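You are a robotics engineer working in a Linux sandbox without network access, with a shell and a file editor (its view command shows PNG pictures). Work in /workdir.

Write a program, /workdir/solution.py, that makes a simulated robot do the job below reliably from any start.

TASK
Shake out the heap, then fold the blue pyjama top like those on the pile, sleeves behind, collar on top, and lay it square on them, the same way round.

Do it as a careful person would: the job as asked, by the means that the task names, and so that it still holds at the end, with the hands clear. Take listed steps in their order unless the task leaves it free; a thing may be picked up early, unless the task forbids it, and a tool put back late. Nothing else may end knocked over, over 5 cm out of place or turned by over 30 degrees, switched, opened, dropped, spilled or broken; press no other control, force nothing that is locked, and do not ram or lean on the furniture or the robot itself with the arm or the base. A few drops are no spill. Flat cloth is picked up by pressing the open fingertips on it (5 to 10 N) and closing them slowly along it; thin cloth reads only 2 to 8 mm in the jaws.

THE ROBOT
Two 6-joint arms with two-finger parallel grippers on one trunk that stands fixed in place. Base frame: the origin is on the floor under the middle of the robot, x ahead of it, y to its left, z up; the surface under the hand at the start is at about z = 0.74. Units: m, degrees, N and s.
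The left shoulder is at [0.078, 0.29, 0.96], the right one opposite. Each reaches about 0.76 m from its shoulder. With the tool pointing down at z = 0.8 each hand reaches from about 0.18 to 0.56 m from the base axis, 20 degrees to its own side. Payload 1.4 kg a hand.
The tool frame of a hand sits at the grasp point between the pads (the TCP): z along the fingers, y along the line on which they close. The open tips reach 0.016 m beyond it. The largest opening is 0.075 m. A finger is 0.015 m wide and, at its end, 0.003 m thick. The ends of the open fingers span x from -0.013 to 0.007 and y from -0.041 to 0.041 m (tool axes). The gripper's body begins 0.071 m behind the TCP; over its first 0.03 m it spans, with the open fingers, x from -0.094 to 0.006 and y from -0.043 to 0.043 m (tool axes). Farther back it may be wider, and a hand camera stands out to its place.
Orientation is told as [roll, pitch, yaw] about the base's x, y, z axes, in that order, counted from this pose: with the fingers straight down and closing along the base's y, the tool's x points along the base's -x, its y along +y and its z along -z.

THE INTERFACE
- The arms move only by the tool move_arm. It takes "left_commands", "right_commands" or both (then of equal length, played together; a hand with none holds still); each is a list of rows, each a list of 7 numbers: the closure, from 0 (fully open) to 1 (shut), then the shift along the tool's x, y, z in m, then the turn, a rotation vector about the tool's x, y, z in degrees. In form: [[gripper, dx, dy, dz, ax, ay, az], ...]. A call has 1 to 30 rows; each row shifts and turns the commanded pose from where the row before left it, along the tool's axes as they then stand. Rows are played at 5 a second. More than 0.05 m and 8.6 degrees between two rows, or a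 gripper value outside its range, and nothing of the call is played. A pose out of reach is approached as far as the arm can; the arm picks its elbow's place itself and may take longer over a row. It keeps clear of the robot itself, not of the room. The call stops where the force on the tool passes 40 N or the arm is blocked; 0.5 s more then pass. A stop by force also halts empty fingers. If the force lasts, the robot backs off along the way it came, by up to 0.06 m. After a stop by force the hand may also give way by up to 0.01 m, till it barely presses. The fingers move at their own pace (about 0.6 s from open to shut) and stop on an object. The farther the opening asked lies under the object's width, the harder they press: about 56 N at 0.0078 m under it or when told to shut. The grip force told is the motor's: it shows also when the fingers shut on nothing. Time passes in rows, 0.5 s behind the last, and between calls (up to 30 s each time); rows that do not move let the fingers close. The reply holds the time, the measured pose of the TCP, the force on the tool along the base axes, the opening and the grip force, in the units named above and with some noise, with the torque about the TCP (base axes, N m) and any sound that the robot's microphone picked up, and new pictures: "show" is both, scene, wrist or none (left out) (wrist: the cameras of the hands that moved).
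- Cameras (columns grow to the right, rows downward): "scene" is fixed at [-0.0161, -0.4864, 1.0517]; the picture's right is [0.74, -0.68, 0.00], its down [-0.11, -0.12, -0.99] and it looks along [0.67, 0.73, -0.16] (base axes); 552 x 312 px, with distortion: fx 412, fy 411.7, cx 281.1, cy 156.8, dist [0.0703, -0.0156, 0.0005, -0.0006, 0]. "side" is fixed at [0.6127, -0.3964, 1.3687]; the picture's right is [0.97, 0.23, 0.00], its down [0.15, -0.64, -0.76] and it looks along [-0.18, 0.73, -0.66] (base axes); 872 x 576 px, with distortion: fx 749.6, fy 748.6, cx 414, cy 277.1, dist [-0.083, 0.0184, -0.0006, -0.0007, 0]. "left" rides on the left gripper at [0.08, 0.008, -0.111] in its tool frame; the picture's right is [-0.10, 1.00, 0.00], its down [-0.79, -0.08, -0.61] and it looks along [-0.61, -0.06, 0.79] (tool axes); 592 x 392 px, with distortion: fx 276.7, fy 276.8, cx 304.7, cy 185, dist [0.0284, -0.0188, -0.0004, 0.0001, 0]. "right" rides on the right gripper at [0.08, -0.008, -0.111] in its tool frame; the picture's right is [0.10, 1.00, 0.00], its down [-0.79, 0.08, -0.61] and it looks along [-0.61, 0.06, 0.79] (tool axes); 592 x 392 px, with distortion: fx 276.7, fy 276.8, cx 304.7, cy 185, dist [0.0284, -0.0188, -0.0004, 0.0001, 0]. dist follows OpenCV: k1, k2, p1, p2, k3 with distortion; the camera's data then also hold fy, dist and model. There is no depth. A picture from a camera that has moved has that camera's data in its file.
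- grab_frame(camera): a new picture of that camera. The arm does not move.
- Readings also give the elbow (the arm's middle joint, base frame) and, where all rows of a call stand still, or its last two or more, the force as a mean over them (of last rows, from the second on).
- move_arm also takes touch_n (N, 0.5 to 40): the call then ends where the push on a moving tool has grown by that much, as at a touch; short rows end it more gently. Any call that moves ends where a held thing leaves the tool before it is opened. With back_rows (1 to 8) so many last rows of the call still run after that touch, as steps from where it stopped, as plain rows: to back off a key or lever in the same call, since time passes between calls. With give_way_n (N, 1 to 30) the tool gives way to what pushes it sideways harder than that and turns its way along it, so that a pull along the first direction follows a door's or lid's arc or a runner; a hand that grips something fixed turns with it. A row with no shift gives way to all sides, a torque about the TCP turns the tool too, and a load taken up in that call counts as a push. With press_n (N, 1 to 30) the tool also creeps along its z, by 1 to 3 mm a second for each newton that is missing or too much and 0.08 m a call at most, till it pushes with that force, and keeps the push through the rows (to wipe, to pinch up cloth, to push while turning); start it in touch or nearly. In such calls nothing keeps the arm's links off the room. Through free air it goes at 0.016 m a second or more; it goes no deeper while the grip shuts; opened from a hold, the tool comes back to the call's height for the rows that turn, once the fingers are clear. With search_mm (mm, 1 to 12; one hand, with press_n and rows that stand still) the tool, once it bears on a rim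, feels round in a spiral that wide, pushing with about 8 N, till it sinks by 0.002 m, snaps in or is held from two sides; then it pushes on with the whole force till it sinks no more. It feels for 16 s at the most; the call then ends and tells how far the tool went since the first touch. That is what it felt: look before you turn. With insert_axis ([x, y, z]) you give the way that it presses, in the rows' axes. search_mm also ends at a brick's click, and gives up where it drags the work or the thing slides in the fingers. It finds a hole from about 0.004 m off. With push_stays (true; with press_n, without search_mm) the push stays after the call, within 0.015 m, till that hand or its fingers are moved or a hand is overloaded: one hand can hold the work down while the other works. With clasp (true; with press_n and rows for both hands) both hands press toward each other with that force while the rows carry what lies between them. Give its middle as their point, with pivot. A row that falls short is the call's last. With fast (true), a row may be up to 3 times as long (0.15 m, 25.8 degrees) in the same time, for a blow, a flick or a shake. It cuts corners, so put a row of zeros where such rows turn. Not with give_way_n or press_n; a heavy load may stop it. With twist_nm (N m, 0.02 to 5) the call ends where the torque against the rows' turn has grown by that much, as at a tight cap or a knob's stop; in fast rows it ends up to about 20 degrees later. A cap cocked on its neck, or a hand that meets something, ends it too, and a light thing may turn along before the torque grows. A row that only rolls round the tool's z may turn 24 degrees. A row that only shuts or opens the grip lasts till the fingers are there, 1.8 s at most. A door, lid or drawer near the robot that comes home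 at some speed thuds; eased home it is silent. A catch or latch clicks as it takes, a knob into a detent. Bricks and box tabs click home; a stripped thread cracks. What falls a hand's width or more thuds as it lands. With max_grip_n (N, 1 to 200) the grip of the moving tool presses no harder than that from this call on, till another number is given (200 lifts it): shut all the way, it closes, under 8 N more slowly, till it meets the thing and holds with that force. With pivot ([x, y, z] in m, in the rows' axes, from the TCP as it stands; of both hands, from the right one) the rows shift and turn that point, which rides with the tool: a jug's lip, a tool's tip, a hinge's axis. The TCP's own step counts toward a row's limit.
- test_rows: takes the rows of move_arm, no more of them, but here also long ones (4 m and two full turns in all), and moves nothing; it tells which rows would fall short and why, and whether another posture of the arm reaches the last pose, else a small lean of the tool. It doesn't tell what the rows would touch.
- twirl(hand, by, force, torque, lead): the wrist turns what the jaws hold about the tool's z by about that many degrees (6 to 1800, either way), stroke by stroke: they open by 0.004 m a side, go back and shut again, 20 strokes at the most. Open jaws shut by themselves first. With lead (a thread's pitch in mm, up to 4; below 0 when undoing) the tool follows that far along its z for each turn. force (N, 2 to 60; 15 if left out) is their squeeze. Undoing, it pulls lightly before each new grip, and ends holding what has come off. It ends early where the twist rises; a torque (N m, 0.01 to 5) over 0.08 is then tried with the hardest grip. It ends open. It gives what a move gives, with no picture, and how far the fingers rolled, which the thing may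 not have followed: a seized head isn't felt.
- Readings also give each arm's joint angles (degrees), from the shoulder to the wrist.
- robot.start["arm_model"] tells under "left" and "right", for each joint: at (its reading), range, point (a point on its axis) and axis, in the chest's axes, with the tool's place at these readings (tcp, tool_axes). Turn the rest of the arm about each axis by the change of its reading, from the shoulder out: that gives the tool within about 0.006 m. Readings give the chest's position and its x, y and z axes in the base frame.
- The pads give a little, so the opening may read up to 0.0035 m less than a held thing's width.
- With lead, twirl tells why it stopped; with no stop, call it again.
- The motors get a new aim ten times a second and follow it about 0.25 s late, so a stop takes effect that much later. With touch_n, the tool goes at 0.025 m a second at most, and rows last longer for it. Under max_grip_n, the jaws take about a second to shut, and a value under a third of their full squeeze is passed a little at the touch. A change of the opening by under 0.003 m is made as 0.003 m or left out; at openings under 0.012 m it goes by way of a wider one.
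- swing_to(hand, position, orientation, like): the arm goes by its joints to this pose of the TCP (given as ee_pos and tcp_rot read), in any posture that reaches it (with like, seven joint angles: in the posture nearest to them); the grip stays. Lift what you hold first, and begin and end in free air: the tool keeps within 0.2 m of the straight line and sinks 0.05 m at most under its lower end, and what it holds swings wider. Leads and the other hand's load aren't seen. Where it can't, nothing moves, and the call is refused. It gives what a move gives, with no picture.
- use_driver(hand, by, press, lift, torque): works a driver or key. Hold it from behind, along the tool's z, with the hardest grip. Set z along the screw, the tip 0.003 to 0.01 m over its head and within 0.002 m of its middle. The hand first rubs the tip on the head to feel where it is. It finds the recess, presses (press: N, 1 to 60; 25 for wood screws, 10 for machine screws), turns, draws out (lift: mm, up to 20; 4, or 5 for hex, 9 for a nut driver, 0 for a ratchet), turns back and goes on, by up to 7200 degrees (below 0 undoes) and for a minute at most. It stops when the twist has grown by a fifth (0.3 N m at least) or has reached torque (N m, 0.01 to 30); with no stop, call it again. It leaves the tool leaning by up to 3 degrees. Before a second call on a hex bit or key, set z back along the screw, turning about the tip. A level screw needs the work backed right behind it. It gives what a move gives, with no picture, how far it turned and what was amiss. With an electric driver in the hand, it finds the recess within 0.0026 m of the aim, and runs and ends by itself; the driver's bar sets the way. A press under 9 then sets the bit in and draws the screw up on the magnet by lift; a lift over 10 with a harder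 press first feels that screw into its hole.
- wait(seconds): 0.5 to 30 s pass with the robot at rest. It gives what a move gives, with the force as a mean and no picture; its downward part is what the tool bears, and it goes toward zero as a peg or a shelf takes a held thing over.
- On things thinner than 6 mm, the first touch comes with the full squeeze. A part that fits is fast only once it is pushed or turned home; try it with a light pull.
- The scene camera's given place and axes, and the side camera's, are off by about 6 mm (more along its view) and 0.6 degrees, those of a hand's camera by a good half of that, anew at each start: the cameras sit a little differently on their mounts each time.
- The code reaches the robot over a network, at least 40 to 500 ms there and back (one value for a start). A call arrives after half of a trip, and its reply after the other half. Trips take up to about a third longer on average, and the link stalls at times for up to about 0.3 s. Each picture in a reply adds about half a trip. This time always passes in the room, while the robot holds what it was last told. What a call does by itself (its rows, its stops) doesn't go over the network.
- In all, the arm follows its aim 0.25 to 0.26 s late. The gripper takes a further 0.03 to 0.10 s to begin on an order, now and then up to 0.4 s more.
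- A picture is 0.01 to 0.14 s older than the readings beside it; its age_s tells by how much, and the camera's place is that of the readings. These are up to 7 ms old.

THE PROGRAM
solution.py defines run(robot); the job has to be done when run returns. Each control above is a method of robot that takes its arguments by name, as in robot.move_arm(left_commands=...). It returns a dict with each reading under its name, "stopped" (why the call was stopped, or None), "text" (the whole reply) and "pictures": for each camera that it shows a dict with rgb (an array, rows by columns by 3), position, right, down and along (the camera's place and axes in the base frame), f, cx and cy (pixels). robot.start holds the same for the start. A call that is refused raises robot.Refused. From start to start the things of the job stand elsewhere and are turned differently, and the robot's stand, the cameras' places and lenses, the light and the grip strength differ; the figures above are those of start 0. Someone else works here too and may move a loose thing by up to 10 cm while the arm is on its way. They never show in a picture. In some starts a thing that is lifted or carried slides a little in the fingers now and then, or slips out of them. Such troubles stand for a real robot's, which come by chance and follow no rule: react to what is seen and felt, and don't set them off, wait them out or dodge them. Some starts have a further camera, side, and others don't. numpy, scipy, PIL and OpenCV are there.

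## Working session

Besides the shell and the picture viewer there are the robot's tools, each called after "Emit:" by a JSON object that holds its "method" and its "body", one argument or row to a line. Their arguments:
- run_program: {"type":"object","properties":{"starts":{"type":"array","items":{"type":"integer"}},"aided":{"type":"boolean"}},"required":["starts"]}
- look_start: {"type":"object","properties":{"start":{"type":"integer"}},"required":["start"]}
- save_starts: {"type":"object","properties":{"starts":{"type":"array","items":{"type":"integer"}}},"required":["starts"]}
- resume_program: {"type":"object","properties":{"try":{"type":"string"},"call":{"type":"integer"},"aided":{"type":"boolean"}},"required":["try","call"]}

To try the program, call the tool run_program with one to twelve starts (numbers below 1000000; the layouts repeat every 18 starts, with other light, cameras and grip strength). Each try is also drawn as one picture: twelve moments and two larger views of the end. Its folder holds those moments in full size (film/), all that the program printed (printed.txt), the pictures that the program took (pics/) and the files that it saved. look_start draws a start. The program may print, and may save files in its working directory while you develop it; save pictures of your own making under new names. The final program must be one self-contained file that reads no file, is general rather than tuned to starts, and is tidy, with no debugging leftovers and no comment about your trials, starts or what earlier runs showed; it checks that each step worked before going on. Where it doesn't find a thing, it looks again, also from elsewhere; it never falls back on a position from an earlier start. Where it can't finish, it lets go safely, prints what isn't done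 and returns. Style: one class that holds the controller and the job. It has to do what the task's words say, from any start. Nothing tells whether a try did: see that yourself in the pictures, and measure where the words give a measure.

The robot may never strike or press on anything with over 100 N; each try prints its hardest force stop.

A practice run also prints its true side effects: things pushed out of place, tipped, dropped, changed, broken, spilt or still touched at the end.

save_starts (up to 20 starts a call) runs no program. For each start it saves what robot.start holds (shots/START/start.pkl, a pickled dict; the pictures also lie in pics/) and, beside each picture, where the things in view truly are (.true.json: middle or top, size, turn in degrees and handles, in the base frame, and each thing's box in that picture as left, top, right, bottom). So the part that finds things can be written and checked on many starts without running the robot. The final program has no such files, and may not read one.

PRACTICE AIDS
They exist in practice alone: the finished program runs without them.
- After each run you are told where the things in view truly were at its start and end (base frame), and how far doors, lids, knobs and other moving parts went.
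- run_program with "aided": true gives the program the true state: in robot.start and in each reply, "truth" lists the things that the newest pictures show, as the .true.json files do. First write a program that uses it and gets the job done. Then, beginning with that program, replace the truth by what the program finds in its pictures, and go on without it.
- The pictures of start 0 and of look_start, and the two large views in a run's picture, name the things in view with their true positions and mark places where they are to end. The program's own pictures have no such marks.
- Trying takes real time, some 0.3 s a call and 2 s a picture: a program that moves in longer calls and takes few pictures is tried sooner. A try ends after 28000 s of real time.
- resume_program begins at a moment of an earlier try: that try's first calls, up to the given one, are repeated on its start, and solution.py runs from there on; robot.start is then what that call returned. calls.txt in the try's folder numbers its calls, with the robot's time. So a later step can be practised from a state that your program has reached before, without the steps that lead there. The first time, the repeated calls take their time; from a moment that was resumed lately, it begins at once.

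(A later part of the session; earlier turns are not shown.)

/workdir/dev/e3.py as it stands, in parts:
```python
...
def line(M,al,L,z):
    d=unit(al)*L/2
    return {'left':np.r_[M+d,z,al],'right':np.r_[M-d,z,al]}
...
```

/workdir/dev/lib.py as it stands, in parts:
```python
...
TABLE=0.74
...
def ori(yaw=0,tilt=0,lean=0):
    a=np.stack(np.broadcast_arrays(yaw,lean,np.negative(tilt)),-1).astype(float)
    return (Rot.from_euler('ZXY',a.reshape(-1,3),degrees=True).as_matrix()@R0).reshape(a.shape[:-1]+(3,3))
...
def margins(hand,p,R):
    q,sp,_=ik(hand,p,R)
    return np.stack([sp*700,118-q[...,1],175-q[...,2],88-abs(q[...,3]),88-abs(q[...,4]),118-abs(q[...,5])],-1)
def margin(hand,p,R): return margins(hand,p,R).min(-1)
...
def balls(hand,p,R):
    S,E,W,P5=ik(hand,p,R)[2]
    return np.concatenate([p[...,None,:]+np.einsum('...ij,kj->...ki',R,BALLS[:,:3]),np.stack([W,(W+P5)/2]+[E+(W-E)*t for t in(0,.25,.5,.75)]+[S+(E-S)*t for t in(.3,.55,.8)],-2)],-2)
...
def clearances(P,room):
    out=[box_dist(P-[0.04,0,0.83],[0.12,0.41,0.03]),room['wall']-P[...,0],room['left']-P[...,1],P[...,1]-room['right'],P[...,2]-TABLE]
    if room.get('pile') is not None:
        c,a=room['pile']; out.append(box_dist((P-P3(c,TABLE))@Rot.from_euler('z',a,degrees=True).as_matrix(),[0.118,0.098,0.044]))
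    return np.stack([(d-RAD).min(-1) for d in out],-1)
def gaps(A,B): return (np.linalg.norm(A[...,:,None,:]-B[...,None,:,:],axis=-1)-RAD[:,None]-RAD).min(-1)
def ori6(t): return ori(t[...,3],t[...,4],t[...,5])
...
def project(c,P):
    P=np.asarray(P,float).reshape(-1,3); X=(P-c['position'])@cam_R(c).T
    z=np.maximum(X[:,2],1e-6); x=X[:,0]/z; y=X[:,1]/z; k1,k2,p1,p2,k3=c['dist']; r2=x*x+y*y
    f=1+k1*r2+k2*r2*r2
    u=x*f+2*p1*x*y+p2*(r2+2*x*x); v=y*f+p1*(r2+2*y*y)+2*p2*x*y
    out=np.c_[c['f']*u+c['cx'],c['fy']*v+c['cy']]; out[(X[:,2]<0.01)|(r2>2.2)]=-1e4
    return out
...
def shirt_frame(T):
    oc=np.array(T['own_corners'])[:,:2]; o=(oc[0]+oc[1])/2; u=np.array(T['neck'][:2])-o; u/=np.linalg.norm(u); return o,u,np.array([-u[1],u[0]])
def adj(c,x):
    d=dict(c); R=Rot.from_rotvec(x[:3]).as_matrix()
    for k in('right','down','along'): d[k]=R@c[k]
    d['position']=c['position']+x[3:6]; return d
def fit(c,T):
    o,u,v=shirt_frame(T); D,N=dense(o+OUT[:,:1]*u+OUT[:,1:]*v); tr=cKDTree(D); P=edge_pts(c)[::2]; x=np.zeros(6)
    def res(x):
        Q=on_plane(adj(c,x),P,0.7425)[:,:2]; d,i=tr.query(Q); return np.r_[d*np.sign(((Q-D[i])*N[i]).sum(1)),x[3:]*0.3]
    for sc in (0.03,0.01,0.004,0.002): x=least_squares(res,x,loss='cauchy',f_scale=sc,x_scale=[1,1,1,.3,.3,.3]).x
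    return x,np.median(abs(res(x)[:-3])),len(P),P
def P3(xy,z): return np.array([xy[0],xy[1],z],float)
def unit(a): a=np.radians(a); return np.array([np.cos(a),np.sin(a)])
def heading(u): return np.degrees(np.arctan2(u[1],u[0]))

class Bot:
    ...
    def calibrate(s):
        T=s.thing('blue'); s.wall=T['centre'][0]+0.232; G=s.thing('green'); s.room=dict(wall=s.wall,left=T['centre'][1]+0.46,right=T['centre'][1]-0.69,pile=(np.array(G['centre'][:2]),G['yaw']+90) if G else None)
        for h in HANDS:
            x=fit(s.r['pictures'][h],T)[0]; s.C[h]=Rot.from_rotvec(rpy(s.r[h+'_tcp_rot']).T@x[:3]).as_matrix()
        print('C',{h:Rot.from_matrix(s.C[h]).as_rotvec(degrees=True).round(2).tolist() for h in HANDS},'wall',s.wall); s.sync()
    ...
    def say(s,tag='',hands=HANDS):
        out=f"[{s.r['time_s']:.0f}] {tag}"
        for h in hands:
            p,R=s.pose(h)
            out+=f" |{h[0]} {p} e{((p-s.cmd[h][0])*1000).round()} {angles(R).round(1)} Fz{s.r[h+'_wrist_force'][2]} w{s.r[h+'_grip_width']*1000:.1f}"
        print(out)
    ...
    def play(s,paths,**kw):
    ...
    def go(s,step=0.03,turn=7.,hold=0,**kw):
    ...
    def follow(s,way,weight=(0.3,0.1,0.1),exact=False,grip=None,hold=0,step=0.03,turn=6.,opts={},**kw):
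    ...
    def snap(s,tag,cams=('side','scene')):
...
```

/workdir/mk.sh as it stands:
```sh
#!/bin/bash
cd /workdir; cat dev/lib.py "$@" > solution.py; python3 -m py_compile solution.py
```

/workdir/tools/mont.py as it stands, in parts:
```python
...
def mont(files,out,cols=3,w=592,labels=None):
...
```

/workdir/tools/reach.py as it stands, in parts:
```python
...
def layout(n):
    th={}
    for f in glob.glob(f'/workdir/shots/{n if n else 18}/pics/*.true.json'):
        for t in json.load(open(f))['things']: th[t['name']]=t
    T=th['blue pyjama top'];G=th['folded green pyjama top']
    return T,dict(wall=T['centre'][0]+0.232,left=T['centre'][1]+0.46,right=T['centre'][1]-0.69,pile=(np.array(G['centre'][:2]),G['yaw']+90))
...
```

View /workdir/tmp/a.png

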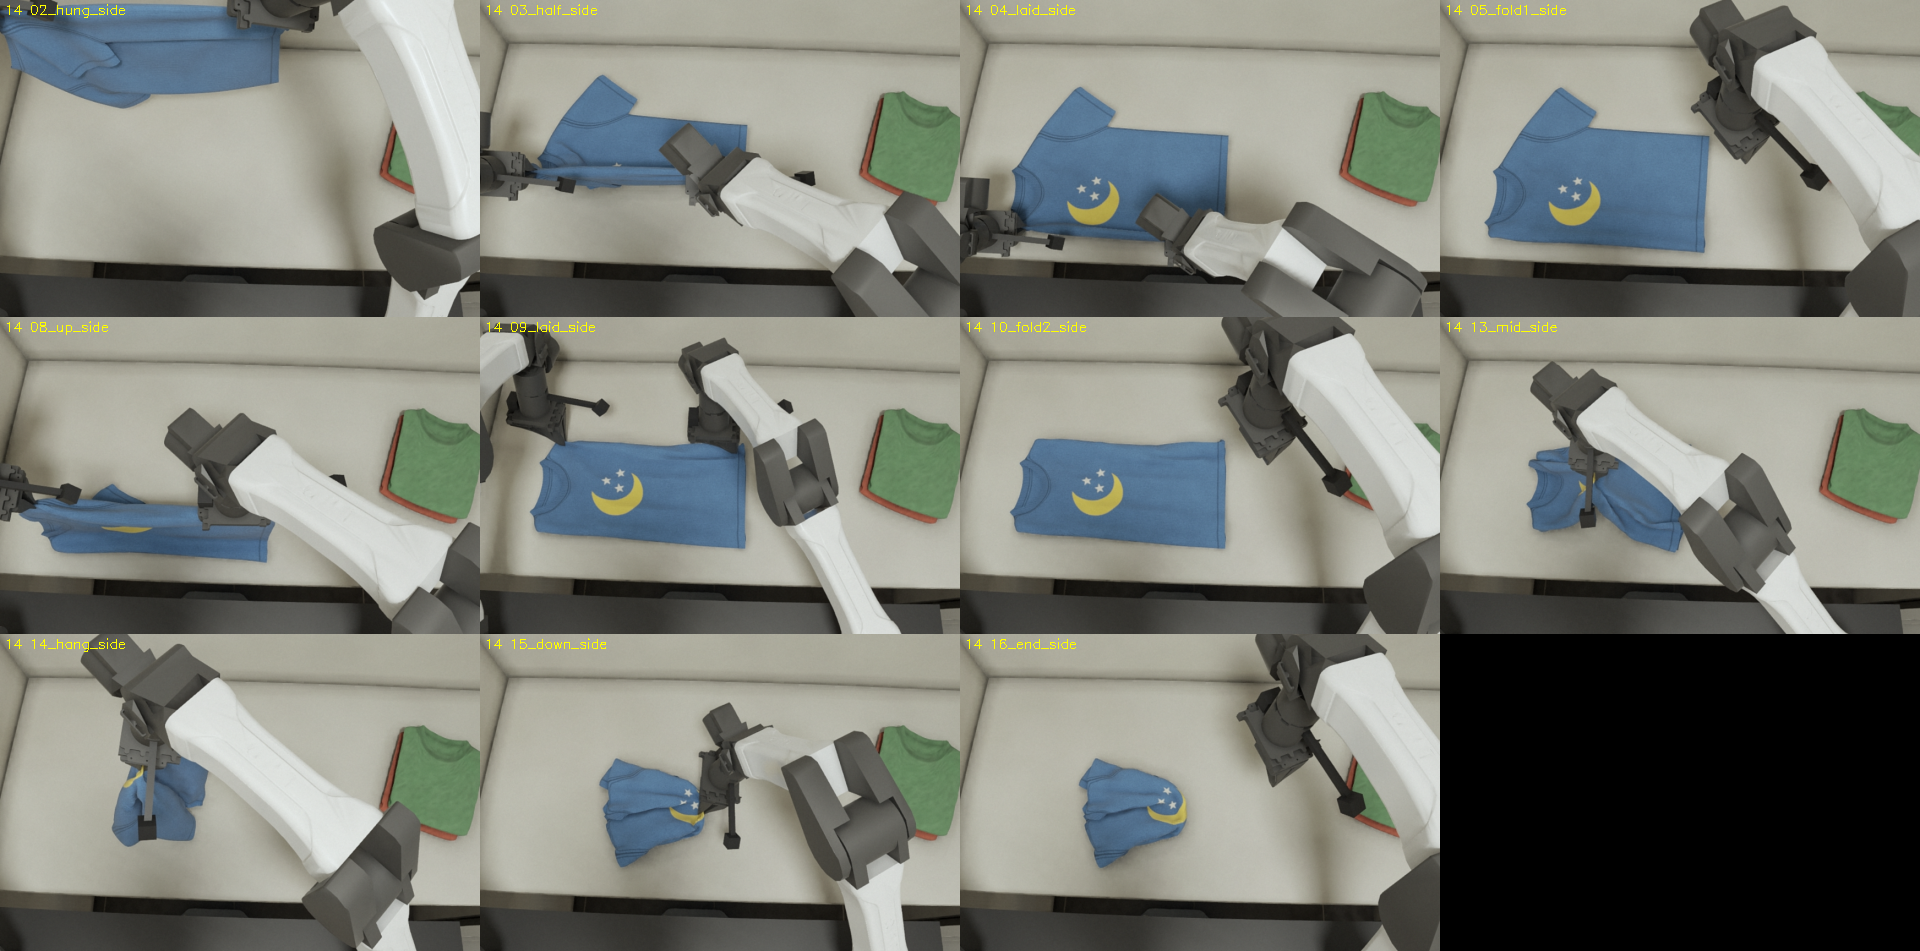

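```bash
cd /workdir && cat > tools/piles.py <<'E'
import sys; sys.path.insert(0,'tools')
from reach import *
for n in range(18):
    T,room=layout(n); c,a=room['pile']; o,u,v=shirt_frame(T)
    B=np.array([0.06,0.3]); U=unit(a);V=unit(a+90)
    d=lambda i,j: np.linalg.norm(c+i*0.11*U+j*0.085*V-B)
    print(n,'shirt',np.round(T['centre'][:2],3),'wall %.3f'%room['wall'],'pile',c,'a %.0f'%a,'NL %.2f FL %.2f NR %.2f'%(d(-1,1),d(1,1),d(-1,-1)),'rightwall gap %.2f'%(c[1]-room['right']),'wall gap %.2f'%(room['wall']-c[0]))
E
python3 tools/piles.py; python3 - <<'E'
import json,glob
for f in glob.glob('/workdir/shots/4/pics/*side*.true.json'):
    print(json.dumps(json.load(open(f)))[:2500])
E
```

```text
0 shirt [0.513 0.102] wall 0.745 pile [ 0.441 -0.406] a 7 NL 0.69 FL 0.77 NR 0.85 rightwall gap 0.18 wall gap 0.30
1 shirt [ 0.414 -0.014] wall 0.646 pile [ 0.366 -0.41 ] a -21 NL 0.64 FL 0.80 NR 0.77 rightwall gap 0.29 wall gap 0.28
2 shirt [0.463 0.007] wall 0.695 pile [ 0.511 -0.429] a 8 NL 0.74 FL 0.83 NR 0.90 rightwall gap 0.25 wall gap 0.18
3 shirt [0.418 0.044] wall 0.650 pile [ 0.365 -0.395] a -7 NL 0.63 FL 0.75 NR 0.79 rightwall gap 0.25 wall gap 0.29
4 shirt [ 0.451 -0.032] wall 0.683 pile [ 0.454 -0.495] a -20 NL 0.75 FL 0.92 NR 0.88 rightwall gap 0.23 wall gap 0.23
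5 shirt [ 0.447 -0.032] wall 0.679 pile [ 0.446 -0.448] a 4 NL 0.72 FL 0.82 NR 0.89 rightwall gap 0.27 wall gap 0.23
6 shirt [0.409 0.086] wall 0.641 pile [ 0.333 -0.392] a 4 NL 0.63 FL 0.71 NR 0.80 rightwall gap 0.21 wall gap 0.31
7 shirt [0.419 0.032] wall 0.651 pile [ 0.349 -0.405] a 9 NL 0.66 FL 0.72 NR 0.83 rightwall gap 0.25 wall gap 0.30
8 shirt [0.46  0.018] wall 0.692 pile [ 0.364 -0.424] a 8 NL 0.68 FL 0.74 NR 0.85 rightwall gap 0.25 wall gap 0.33
9 shirt [0.499 0.022] wall 0.731 pile [ 0.49  -0.398] a 3 NL 0.69 FL 0.81 NR 0.85 rightwall gap 0.27 wall gap 0.24
10 shirt [0.446 0.027] wall 0.678 pile [ 0.413 -0.403] a -2 NL 0.66 FL 0.78 NR 0.82 rightwall gap 0.26 wall gap 0.27
11 shirt [0.506 0.033] wall 0.738 pile [ 0.513 -0.405] a -10 NL 0.70 FL 0.86 NR 0.84 rightwall gap 0.25 wall gap 0.22
12 shirt [0.411 0.009] wall 0.643 pile [ 0.338 -0.496] a -10 NL 0.72 FL 0.83 NR 0.87 rightwall gap 0.18 wall gap 0.30
13 shirt [0.474 0.042] wall 0.706 pile [ 0.461 -0.388] a 20 NL 0.70 FL 0.74 NR 0.87 rightwall gap 0.26 wall gap 0.24
14 shirt [ 0.469 -0.07 ] wall 0.701 pile [ 0.458 -0.477] a -20 NL 0.73 FL 0.91 NR 0.86 rightwall gap 0.28 wall gap 0.24
15 shirt [0.463 0.074] wall 0.695 pile [ 0.474 -0.341] a 1 NL 0.63 FL 0.76 NR 0.79 rightwall gap 0.27 wall gap 0.22
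16 shirt [ 0.403 -0.03 ] wall 0.635 pile [ 0.337 -0.51 ] a -12 NL 0.73 FL 0.85 NR 0.88 rightwall gap 0.21 wall gap 0.30
17 shirt [0.45  0.125] wall 0.682 pile [ 0.417 -0.326] a -33 NL 0.58 FL 0.79 NR 0.67 rightwall gap 0.24 wall gap 0.27
{"time_s": 0.0, "things": [{"name": "blue pyjama top", "centre": [0.451, -0.032, 0.742], "corners": [[0.216, -0.194, 0.742], [0.56, -0.287, 0.743], [0.571, 0.218, 0.743], [0.223, 0.139, 0.742]], "top_z": 0.749, "own_corners": [[0.223, 0.139, 0.742], [0.216, -0.194, 0.742], [0.56, -0.287, 0.743], [0.571, 0.218, 0.743]], "lies_open": 1.0, "neck": [0.654, -0.037, 0.742], "box": [136, 259, 630, 589]}, {"name": "folded green pyjama top", "centre": [0.454, -0.495, 0.771], "size": [0.189, 0.229, 0.021], "yaw": -110.0, "tilt": 0, "foot_top_z": [0.761, 0.782]}, {"name": "folded red pyjama top", "centre": [0.452, -0.489, 0.75], "size": [0.189, 0.229, 0.021], "yaw": -112.0, "tilt": 0, "foot_top_z": [0.738, 0.762]}]}
```

```bash
cd /workdir && cat > dev/e4.py <<'E'
def show(b,tag):
    b.snap(tag,('side',)); print(tag,[(t['name'][7:12],t['centre'],t['yaw'],t['tilt']) for t in b.truth if 'folded' in t['name']],b.r['right_wrist_force'])
def main(b):
    b.calibrate(); c,a=b.room['pile']; u=unit(a); v=unit(a+90); b.room['pile']=None
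    p=c-0.125*v
    b.follow({'right':[np.r_[p,0.92,a-90,0,0],np.r_[p,0.80,a-90,0,0]]},exact=True,grip=0,step=0.04); show(b,'before')
    b.go(right=(P3(p,0.755),),hold=2); b.say('down',('right',))
    for i in range(3):
        b.go(right=(P3(p+0.03*(i+1)*v,0.755),),step=0.01,hold=2); b.say('push',('right',)); show(b,'push')
    b.go(right=[(P3(p+0.08*v,0.76),),(P3(p+0.08*v,0.83),),(P3(c+0.06*v,0.83),),(P3(c+0.06*v,0.79),)]); show(b,'over')
    b.go(right=(None,),hold=6,press_n=7); b.say('pressed',('right',)); show(b,'pressed')
    b.go(right=(b.cmd['right'][0]-P3(0.03*v,0),),step=0.006,hold=2,press_n=7); b.say('slid',('right',)); show(b,'slid')
    b.go(right=(None,None,0.2),hold=2,press_n=7);b.play({'right':[(*b.cmd['right'],g) for g in (0.4,0.6,0.8,1,1)]},press_n=7); b.say('closed',('right',)); show(b,'closed')
    b.go(right=(b.cmd['right'][0]+[0,0,0.06],),hold=2); b.say('lift',('right',)); show(b,'lift')
E
./mk.sh dev/e4.py && python3 tools/dry.py 14 4
```

```text
===== 14
C {'left': [-0.94, -1.42, -4.17], 'right': [0.18, -0.23, -0.27]} wall 0.701
before [('green', [0.458, -0.477, 0.771], -110.0, 0), ('red p', [0.457, -0.47, 0.75], -113.0, 0)] [-1.1, -0.2, -0.4]
[7] down |r [ 0.415 -0.594  0.755] e[0. 0. 0.] [-110.    0.    0.] Fz-0.4 w75.0
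[9] push |r [ 0.426 -0.566  0.755] e[0. 0. 0.] [-110.    0.    0.] Fz-0.4 w75.0
push [('green', [0.458, -0.477, 0.771], -110.0, 0), ('red p', [0.457, -0.47, 0.75], -113.0, 0)] [-1.1, -0.2, -0.4]
[11] push |r [ 0.436 -0.538  0.755] e[0. 0. 0.] [-110.    0.    0.] Fz-0.4 w75.0
push [('green', [0.458, -0.477, 0.771], -110.0, 0), ('red p', [0.457, -0.47, 0.75], -113.0, 0)] [-1.1, -0.2, -0.4]
[13] push |r [ 0.446 -0.51   0.755] e[0. 0. 0.] [-110.    0.    0.] Fz-0.4 w75.0
push [('green', [0.458, -0.477, 0.771], -110.0, 0), ('red p', [0.457, -0.47, 0.75], -113.0, 0)] [-1.1, -0.2, -0.4]
over [('green', [0.458, -0.477, 0.771], -110.0, 0), ('red p', [0.457, -0.47, 0.75], -113.0, 0)] [-1.1, -0.2, -0.4]
[18] pressed |r [ 0.479 -0.421  0.79 ] e[0. 0. 3.] [-110.    0.    0.] Fz-0.4 w75.0
pressed [('green', [0.458, -0.477, 0.771], -110.0, 0), ('red p', [0.457, -0.47, 0.75], -113.0, 0)] [-1.1, -0.2, -0.4]
[20] slid |r [ 0.468 -0.449  0.79 ] e[0. 0. 3.] [-110.    0.    0.] Fz-0.4 w75.0
slid [('green', [0.458, -0.477, 0.771], -110.0, 0), ('red p', [0.457, -0.47, 0.75], -113.0, 0)] [-1.1, -0.2, -0.4]
[24] closed |r [ 0.468 -0.449  0.79 ] e[0. 0. 3.] [-110.    0.    0.] Fz-0.4 w4.0
closed [('green', [0.458, -0.477, 0.771], -110.0, 0), ('red p', [0.457, -0.47, 0.75], -113.0, 0)] [-1.1, -0.2, -0.4]
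[25] lift |r [ 0.468 -0.449  0.85 ] e[0. 0. 3.] [-110.    0.    0.] Fz-0.4 w4.0
lift [('green', [0.458, -0.477, 0.771], -110.0, 0), ('red p', [0.457, -0.47, 0.75], -113.0, 0)] [-1.1, -0.2, -0.4]
real 1
===== 4
C {'left': [0.34, -1.11, -2.7], 'right': [1.18, -1.17, -2.77]} wall 0.683
  WARN right margin 6.2@18 clear 0.001@21/3 of 22
before [('green', [0.454, -0.495, 0.771], -110.0, 0), ('red p', [0.452, -0.489, 0.75], -112.0, 0)] [-0.8, -0.3, 0.2]
  WARN right margin 28.8@0 clear 0.001@0/3 of 4
[7] down |r [ 0.411 -0.612  0.755] e[0. 0. 0.] [-110.    0.    0.] Fz0.2 w75.0
[9] push |r [ 0.422 -0.584  0.755] e[0. 0. 0.] [-110.    0.    0.] Fz0.2 w75.0
push [('green', [0.454, -0.495, 0.771], -110.0, 0), ('red p', [0.452, -0.489, 0.75], -112.0, 0)] [-0.8, -0.3, 0.2]
[11] push |r [ 0.432 -0.556  0.755] e[0. 0. 0.] [-110.    0.    0.] Fz0.2 w75.0
push [('green', [0.454, -0.495, 0.771], -110.0, 0), ('red p', [0.452, -0.489, 0.75], -112.0, 0)] [-0.8, -0.3, 0.2]
[13] push |r [ 0.442 -0.528  0.755] e[0. 0. 0.] [-110.    0.    0.] Fz0.2 w75.0
push [('green', [0.454, -0.495, 0.771], -110.0, 0), ('red p', [0.452, -0.489, 0.75], -112.0, 0)] [-0.8, -0.3, 0.2]
over [('green', [0.454, -0.495, 0.771], -110.0, 0), ('red p', [0.452, -0.489, 0.75], -112.0, 0)] [-0.8, -0.3, 0.2]
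[18] pressed |r [ 0.475 -0.439  0.79 ] e[0. 0. 3.] [-110.    0.    0.] Fz0.2 w75.0
pressed [('green', [0.454, -0.495, 0.771], -110.0, 0), ('red p', [0.452, -0.489, 0.75], -112.0, 0)] [-0.8, -0.3, 0.2]
[20] slid |r [ 0.464 -0.467  0.79 ] e[0. 0. 3.] [-110.    0.    0.] Fz0.2 w75.0
slid [('green', [0.454, -0.495, 0.771], -110.0, 0), ('red p', [0.452, -0.489, 0.75], -112.0, 0)] [-0.8, -0.3, 0.2]
[24] closed |r [ 0.464 -0.467  0.79 ] e[0. 0. 3.] [-110.    0.    0.] Fz0.2 w4.0
closed [('green', [0.454, -0.495, 0.771], -110.0, 0), ('red p', [0.452, -0.489, 0.75], -112.0, 0)] [-0.8, -0.3, 0.2]
[25] lift |r [ 0.464 -0.467  0.85 ] e[0. 0. 3.] [-110.    0.    0.] Fz0.2 w4.0
lift [('green', [0.454, -0.495, 0.771], -110.0, 0), ('red p', [0.452, -0.489, 0.75], -112.0, 0)] [-0.8, -0.3, 0.2]
real 1
```

Emit:
{"method": "run_program", "body": {
  "starts": [14],
  "aided": true
}}

```text
start 14: the program ran to its end; ended at 25 s after 20 calls; force stops 0; side effects: none; picture: runs/008_start14/film.png
truly, at the start (base frame, m): blue pyjama top middle [0.469, -0.07, 0.742], its own corners (two of the hem, then the upper outer ends) [[0.241, 0.101, 0.742], [0.234, -0.232, 0.742], [0.578, -0.325, 0.743], [0.589, 0.179, 0.743]], the middle of its top edge [0.672, -0.075, 0.742], 100% lying open; folded green pyjama top middle [0.458, -0.477, 0.771], turned -110.0 degrees; folded red pyjama top middle [0.457, -0.47, 0.75], turned -113.0 degrees
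truly, at the end (base frame, m): blue pyjama top middle [0.469, -0.07, 0.742], its own corners (two of the hem, then the upper outer ends) [[0.241, 0.101, 0.742], [0.234, -0.232, 0.742], [0.578, -0.325, 0.743], [0.589, 0.179, 0.743]], the middle of its top edge [0.672, -0.075, 0.742], 100% lying open; folded green pyjama top middle [0.476, -0.424, 0.771], turned -109.0 degrees; folded red pyjama top middle [0.471, -0.424, 0.75], turned -110.0 degrees
C {'left': [-0.94, -1.42, -4.17], 'right': [0.18, -0.23, -0.27]} wall 0.701
before [('green', [0.458, -0.477, 0.771], -110.0, 0), ('red p', [0.457, -0.47, 0.75], -113.0, 0)] [0.2, 0.0, 1.1]
[7] down |r [ 0.415 -0.593  0.757] e[-0.  1.  2.] [-109.5   -0.1    0. ] Fz2.2 w75.0
[9] push |r [ 0.424 -0.565  0.752] e[-2.  1. -3.] [-109.5   -0.2   -0.5] Fz-1.4 w75.0
push [('green', [0.461, -0.47, 0.771], -109.0, 0), ('red p', [0.458, -0.467, 0.75], -112.0, 0)] [2.5, -4.0, -1.4]
[11] push |r [ 0.433 -0.539  0.753] e[-2. -0. -2.] [-109.5    0.1   -0.4] Fz-1.1 w75.0
push [('green', [0.469, -0.442, 0.771], -107.0, 0), ('red p', [0.464, -0.443, 0.75], -109.0, 0)] [3.4, -4.4, -1.1]
[12] push |r [ 0.444 -0.512  0.752] e[-3. -2. -3.] [-109.4    0.2   -0.5] Fz-2.7 w75.0
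push [('green', [0.477, -0.415, 0.771], -107.0, 0), ('red p', [0.472, -0.417, 0.75], -109.0, 0)] [2.9, -3.1, -2.7]
over [('green', [0.477, -0.415, 0.771], -107.0, 0), ('red p', [0.472, -0.417, 0.75], -109.0, 0)] [-0.1, 1.1, 0.7]
[18] pressed |r [ 0.479 -0.42   0.777] e[0. 0. 3.] [-109.5    0.     0.1] Fz6.3 w75.0
pressed [('green', [0.477, -0.415, 0.769], -107.0, 0), ('red p', [0.472, -0.417, 0.75], -109.0, 0)] [0.4, -0.9, 6.3]
[20] slid |r [ 0.475 -0.435  0.776] e[0. 0. 3.] [-110.2   -3.8    0.4] Fz7.2 w75.0
slid [('green', [0.476, -0.424, 0.769], -109.0, 0), ('red p', [0.471, -0.424, 0.75], -110.0, 0)] [-2.8, 5.2, 7.2]
[23] closed |r [ 0.472 -0.443  0.776] e[0. 0. 3.] [-110.1   -1.7    0.2] Fz9.4 w0.0
closed [('green', [0.476, -0.424, 0.768], -109.0, 0), ('red p', [0.471, -0.424, 0.75], -110.0, 0)] [-3.9, 1.2, 9.4]
[25] lift |r [ 0.47  -0.446  0.827] e[-2. -2. -5.] [-110.1   -0.4   -0.2] Fz-1.5 w0.0
lift [('green', [0.476, -0.424, 0.771], -109.0, 0), ('red p', [0.471, -0.424, 0.75], -110.0, 0)] [3.2, -0.5, -1.5]
real 61
```

```bash
cd /workdir && cat tools/mont.py; python3 - <<'E'
import sys; sys.path.insert(0,'tools')
from mont import mont
import glob
fs=[]
for n in (4,12,17):
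    fs+=sorted(glob.glob(f'shots/{n}/pics/*left.png'))+sorted(glob.glob(f'shots/{n}/pics/*right.png'))
fs+=[f'runs/007_start14/v_{t}.png' for t in('05_fold1_left','05_fold1_right','10_fold2_left','10_fold2_right','16_end_left','16_end_right')]
mont(fs,'tmp/a.png',4,480,fs)
E
```

```text
import sys,cv2,numpy as np
def mont(files,out,cols=3,w=592,labels=None):
    ims=[]
    for i,f in enumerate(files):
        im=cv2.imread(f) if isinstance(f,str) else f
        if im is None: im=np.zeros((392,592,3),np.uint8)
        h=int(im.shape[0]*w/im.shape[1]); im=cv2.resize(im,(w,h),interpolation=cv2.INTER_AREA)
        lab=labels[i] if labels else (f.split('/')[-3]+'/'+f.split('/')[-1] if isinstance(f,str) and f.count('/')>=2 else str(i))
        cv2.putText(im,lab,(4,14),0,0.45,(0,255,255),1)
        ims.append(im)
    H=max(i.shape[0] for i in ims)
    ims=[cv2.copyMakeBorder(i,0,H-i.shape[0],0,0,0) for i in ims]
    while len(ims)%cols: ims.append(np.zeros_like(ims[0]))
    cv2.imwrite(out,np.vstack([np.hstack(ims[i:i+cols]) for i in range(0,len(ims),cols)]))
if __name__=='__main__':
    mont(sys.argv[4:],sys.argv[1],int(sys.argv[2]),int(sys.argv[3]))
```

View /workdir/tmp/a.png

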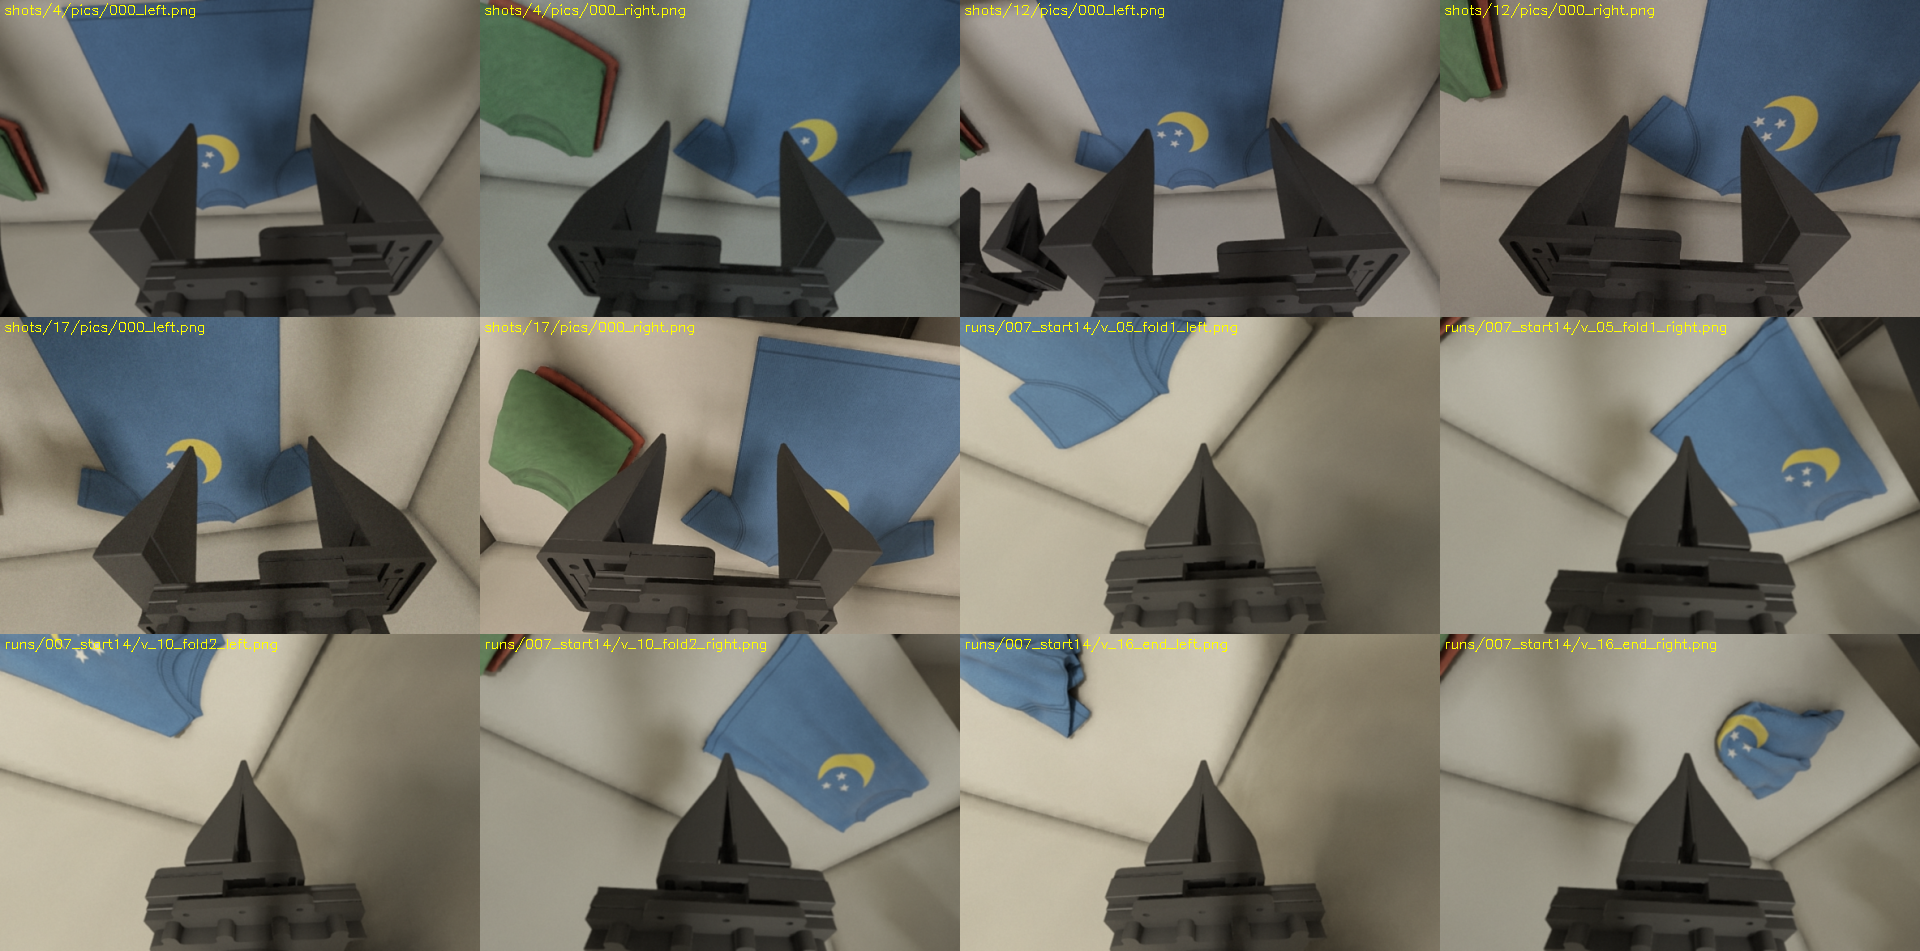

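```bash
cd /workdir && cat > tools/feasA.py <<'E'
import sys; sys.path.insert(0,'tools')
from reach import *
def best(h,xy,yaw,room,other=None,z=TABLE):
    Y,Tt=np.meshgrid(np.arange(-40,41,2.),np.arange(-45,61,1.5)); Y=Y.ravel();Tt=Tt.ravel(); c=0.03*Y**2+0.01*Tt**2; bad=0
    for dz in(0,0.035):
        P=np.tile(P3(xy,z+dz),(len(Y),1)); R=ori(yaw+Y,Tt); B=balls(h,P,R)
        bad=bad+((np.maximum(5-margins(h,P,R),0)*4)**2).sum(1)+((np.maximum(0.012-clearances(B,room),0)*2000)**2).sum(1)
        if other is not None: bad=bad+((np.maximum(0.035-gaps(B,other),0)*800)**2).sum(1)
    i=(c+bad).argmin(); return np.r_[xy,z,yaw+Y[i],Tt[i],0],(Y[i],Tt[i],round(bad[i]))
for n in range(18):
    T,room=layout(n); o,u,v=shirt_frame(T); al=heading(u); F=0.09
    r,ri=best('right',o+0.025*u+F*v,al,room)
    l,li=best('left',o+0.395*u+F*v,al,room)
    out=[]
    for lean in (0,30,50):
        q=r+[0,0,0.02*(lean>0),0,0,lean]; q[3]=al if lean else q[3]; q[4]=0 if lean else q[4]
        B=balls('right',q[:3],ori6(q)); out.append((round(gaps(balls('left',l[:3],ori6(l)),B).min(),3),round(clearances(B,room).min(),3),round(margin('right',q[:3],ori6(q)))))
    print(n,'R',r[:2],ri,'L',l[:2],li,out)
E
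python3 tools/feasA.py 2>&1 | sed 's/np.float64//g'
```

```text
0 R [0.307 0.193] ((14.0), (19.5), 0) L [0.677 0.19 ] ((0.0), (33.0), 0) [((-0.012), (0.013), 8), ((0.07), (0.043), 50), ((0.118), (0.032), 55)]
1 R [0.204 0.066] ((0.0), (-22.5), 0) L [0.573 0.084] ((-2.0), (21.0), 0) [((0.023), (0.012), 28), ((0.135), (-0.011), 49), ((0.14), (-0.039), 35)]
2 R [0.26  0.104] ((0.0), (-4.5), 0) L [0.63 0.09] ((0.0), (30.0), 0) [((-0.003), (0.012), 33), ((0.11), (-0.0), 60), ((0.131), (-0.004), 49)]
3 R [0.214 0.139] ((0.0), (-19.5), 0) L [0.584 0.129] ((2.0), (24.0), 0) [((0.013), (0.013), 13), ((0.13), (-0.011), 53), ((0.134), (-0.039), 48)]
4 R [0.246 0.062] ((0.0), (-9.0), 0) L [0.616 0.054] ((-2.0), (30.0), 0) [((0.006), (0.012), 38), ((0.121), (-0.01), 54), ((0.132), (-0.016), 39)]
5 R [0.241 0.059] ((0.0), (-12.0), 0) L [0.611 0.056] ((-2.0), (28.5), 0) [((0.006), (0.015), 36), ((0.125), (-0.011), 52), ((0.133), (-0.02), 39)]
6 R [0.199 0.167] ((-12.0), (-24.0), 0) L [0.568 0.184] ((-2.0), (21.0), 0) [((0.044), (0.013), 8), ((0.13), (-0.011), 54), ((0.14), (-0.039), 50)]
7 R [0.214 0.123] ((0.0), (-19.5), 0) L [0.584 0.121] ((0.0), (24.0), 0) [((0.015), (0.012), 20), ((0.132), (-0.011), 55), ((0.135), (-0.039), 46)]
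8 R [0.254 0.109] ((0.0), (-7.5), 0) L [0.624 0.106] ((0.0), (27.0), 0) [((-0.003), (0.015), 29), ((0.114), (-0.004), 60), ((0.133), (-0.007), 50)]
9 R [0.293 0.113] ((0.0), (0.0), 0) L [0.663 0.111] ((-4.0), (34.5), 0) [((-0.005), (0.03), 26), ((0.098), (0.033), 64), ((0.132), (0.032), 55)]
10 R [0.236 0.108] ((0.0), (-13.5), 0) L [0.606 0.123] ((0.0), (22.5), 0) [((0.004), (0.015), 24), ((0.129), (-0.011), 61), ((0.137), (-0.02), 48)]
11 R [0.298 0.118] ((0.0), (0.0), 0) L [0.667 0.126] ((-4.0), (34.5), 0) [((-0.005), (0.03), 21), ((0.099), (0.04), 66), ((0.132), (0.032), 54)]
12 R [0.209 0.107] ((0.0), (-21.0), 0) L [0.578 0.092] ((2.0), (25.5), 0) [((0.016), (0.013), 25), ((0.13), (-0.011), 53), ((0.133), (-0.039), 40)]
13 R [0.269 0.134] ((0.0), (-1.5), 0) L [0.639 0.129] ((0.0), (28.5), 0) [((-0.006), (0.013), 21), ((0.101), (0.01), 60), ((0.131), (0.008), 56)]
14 R [0.264 0.024] ((0.0), (-3.0), 0) L [0.634 0.016] ((-6.0), (37.5), 0) [((0.023), (0.013), 46), ((0.111), (0.005), 50), ((0.134), (0.002), 38)]
15 R [0.258 0.167] ((-10.0), (-4.5), 0) L [0.628 0.161] ((0.0), (24.0), 0) [((-0.01), (0.012), 8), ((0.096), (-0.001), 56), ((0.135), (-0.004), 52)]
16 R [0.197 0.06 ] ((0.0), (-25.5), 0) L [0.567 0.059] ((0.0), (24.0), 0) [((0.021), (0.014), 29), ((0.132), (-0.011), 45), ((0.135), (-0.039), 31)]
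17 R [0.246 0.218] ((-36.0), (-18.0), 0) L [0.615 0.212] ((0.0), (24.0), 0) [((0.035), (0.026), 7), ((0.085), (-0.01), 52), ((0.135), (-0.016), 48)]
```

```bash
cd /workdir && cat > tools/pilesh.py <<'E'
import sys; sys.path.insert(0,'tools')
from reach import *
from mont import mont
ims=[]
for n,cam in ((14,'side'),(13,'side'),(19,'side'),(7,'side'),(17,'right'),(17,'side'),(1,'scene'),(3,'scene')):
    T,room=layout(n); c,a=room['pile']; st=pickle.load(open(f'shots/{n}/start.pkl','rb'))
    if cam=='side':
        f=glob.glob(f'shots/{n}/pics/*side.json')
        C=json.load(open(f[0])); C={k:(np.array(v) if isinstance(v,list) else v) for k,v in C.items()}; C['rgb']=cv2.imread(f[0][:-4]+'png')[:,:,::-1]
        if 'f' not in C: C['f']=C['fx']
    else: C=st['pictures'][cam]
    if cam=='right': C=adj(C,fit(C,T)[0])
    g=np.arange(0.16,-0.16,-0.0007); U,V=np.meshgrid(g,g,indexing='ij'); P=c+U.reshape(-1,1)*unit(a)+V.reshape(-1,1)*unit(a+90)
    uv=project(C,np.c_[P,np.full(len(P),0.775)]).astype(np.float32); im=cv2.remap(np.ascontiguousarray(C['rgb'][:,:,::-1]),uv[:,0].reshape(U.shape),uv[:,1].reshape(U.shape),1)
    px=lambda x:int(round((0.16-x)/0.0007)); cv2.rectangle(im,(px(0.0945),px(0.1145)),(px(-0.0945),px(-0.1145)),(255,0,255),1); ims.append(im)
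mont(ims,'tmp/a.png',4,458)
E
python3 tools/pilesh.py
```

```text
(no output)
```

View /workdir/tmp/a.png

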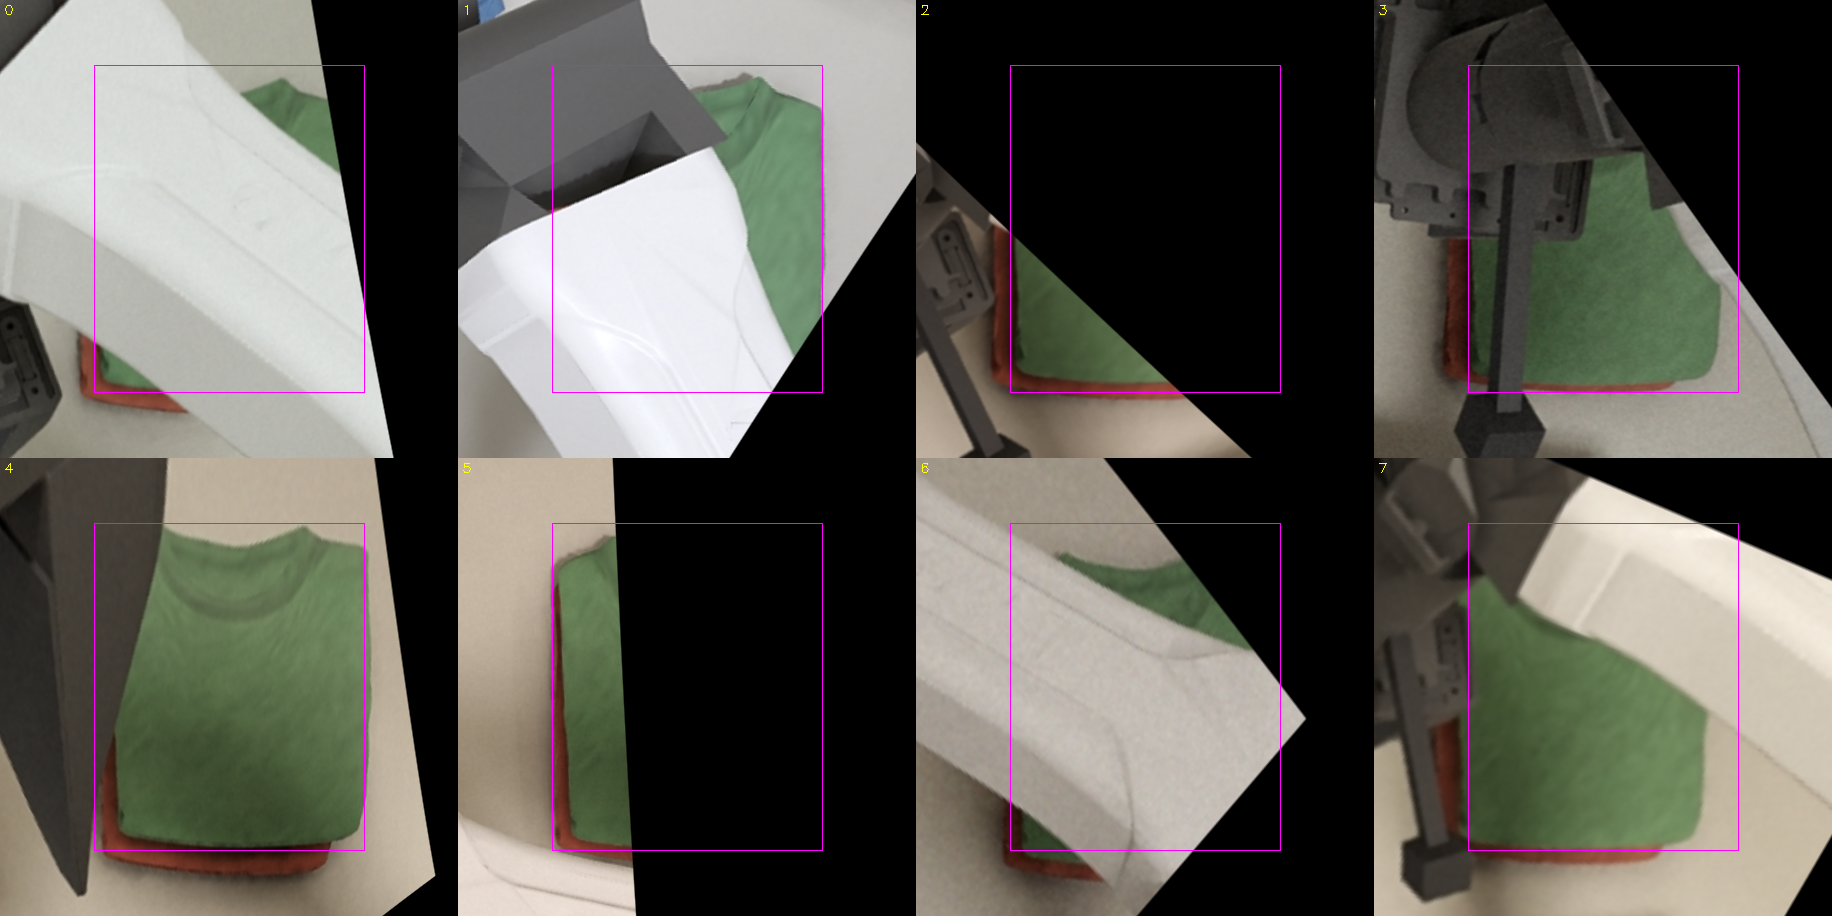

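```bash
cd /workdir && cat > tools/col.py <<'E'
import sys,glob,cv2,numpy as np
import itertools
H=np.zeros((400,400,3),np.uint8)
for f in sorted(glob.glob('shots/*/pics/*left.png')+glob.glob('shots/*/pics/*right.png')):
    im=cv2.GaussianBlur(cv2.imread(f),(0,0),0.8).astype(np.float32)[::5,::5].reshape(-1,3); b,g,r=im.T; s=b+g+r+12
    x=(b-r)/s; y=(g-(r+b)/2)/s; v=im.mean(1)
    X=np.clip(200+x*400,0,399).astype(int);Y=np.clip(200-y*600,0,399).astype(int)
    H[Y,X]=np.clip(im*1.3,0,255)
H=cv2.resize(H,None,fx=2,fy=2,interpolation=0)
for k in np.arange(-0.4,0.5,0.1):
    cv2.line(H,(int(400+k*800),0),(int(400+k*800),800),(70,70,70),1); cv2.putText(H,'%.1f'%k,(int(400+k*800),790),0,0.4,(255,255,255))
    cv2.line(H,(0,int(400-k*1200)),(800,int(400-k*1200)),(70,70,70),1); cv2.putText(H,'%.1f'%k,(0,int(400-k*1200)),0,0.4,(255,255,255))
cv2.imwrite('tmp/a.png',H)
E
python3 tools/col.py; python3 - <<'E'
import pickle,numpy as np
for n in (0,4,17,1002,700001):
    s=pickle.load(open(f'/workdir/shots/{n}/start.pkl','rb'))
    print(n,{k:v for k,v in s.items() if 'chest' in k}, list(s['pictures']), {k:v for k,v in s['pictures']['left'].items() if k!='rgb'} if n==0 else '')
print(s.keys()); print(s['arm_model']['left'])
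E
```

```text
0 {'chest position': [-0.0, -0.0, 0.96], 'chest axes': [[1.0, -0.0004, 0.0], [0.0004, 1.0, 0.0], [0.0, 0.0, 1.0]]} ['scene', 'right', 'left', 'side'] {'position': array([0.2222, 0.1556, 1.1298]), 'right': array([ 0.1075,  0.9941, -0.0113]), 'down': array([ 0.7845, -0.0779,  0.6152]), 'along': array([ 0.6107, -0.075 , -0.7882]), 'f': 276.7, 'cx': 304.7, 'cy': 185.0, 'fy': 276.8, 'dist': array([ 0.0284, -0.0188, -0.0004,  0.0001,  0.    ]), 'model': 'radial', 'age_s': 0.048}
4 {'chest position': [-0.0001, 0.0002, 0.9602], 'chest axes': [[1.0, -0.0004, 0.0], [0.0004, 1.0, 0.0], [0.0, 0.0, 1.0]]} ['scene', 'right', 'left', 'side'] 
17 {'chest position': [0.0001, 0.0, 0.96], 'chest axes': [[1.0, -0.0004, 0.0], [0.0004, 1.0, 0.0], [0.0, 0.0, 1.0]]} ['scene', 'right', 'left', 'side'] 
1002 {'chest position': [0.0, -0.0003, 0.96], 'chest axes': [[1.0, -0.0004, 0.0], [0.0004, 1.0, 0.0], [0.0, 0.0, 1.0]]} ['scene', 'right', 'left', 'side'] 
700001 {'chest position': [0.0001, 0.0001, 0.9599], 'chest axes': [[1.0, -0.0004, 0.0], [0.0004, 1.0, 0.0], [0.0, 0.0, 1.0]]} ['scene', 'right', 'left', 'side'] 
dict_keys(['stopped', 'text', 'time_s', 'left_ee_pos', 'left_tcp_rot', 'left_wrist_force', 'left_wrist_torque', 'left_grip_width', 'left_grasp_force', 'left_joint angles', 'left_elbow', 'right_ee_pos', 'right_tcp_rot', 'right_wrist_force', 'right_wrist_torque', 'right_grip_width', 'right_grasp_force', 'right_joint angles', 'right_elbow', 'chest position', 'chest axes', 'pictures', 'arm_model'])
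{'at': [25.29, 6.28, 0.0, 89.05, 84.39, 90.16, 24.65], 'range': [[-148.0, 173.0], [-88.0, 118.0], [0.0, 0.0], [2.0, 175.0], [-88.0, 88.0], [2.0, 178.0], [-118.0, 118.0]], 'point': [[0.06, 0.3, -0.0409], [0.0781, 0.2914, 0.0], [0.0781, 0.2914, 0.0], [0.1042, 0.2791, 0.2624], [0.3298, 0.1725, 0.2994], [0.3658, 0.1555, 0.2256], [0.3303, 0.1724, 0.1901]], 'axis': [[0.0, 0.0, -1.0], [0.4272, 0.9042, 0.0], [0.0, 0.0, 0.0], [0.4272, 0.9042, 0.0], [0.4272, 0.9042, 0.0], [0.9042, -0.4272, 0.0049], [-0.0056, -0.0005, 1.0]], 'slides': [False, False, False, False, False, False, False], 'tcp': [0.2871, 0.1729, 0.0589], 'tool_axes': [[-0.9999, 0.0111, -0.0056], [0.0111, 0.9999, 0.0006], [0.0056, 0.0005, -1.0]]}
```

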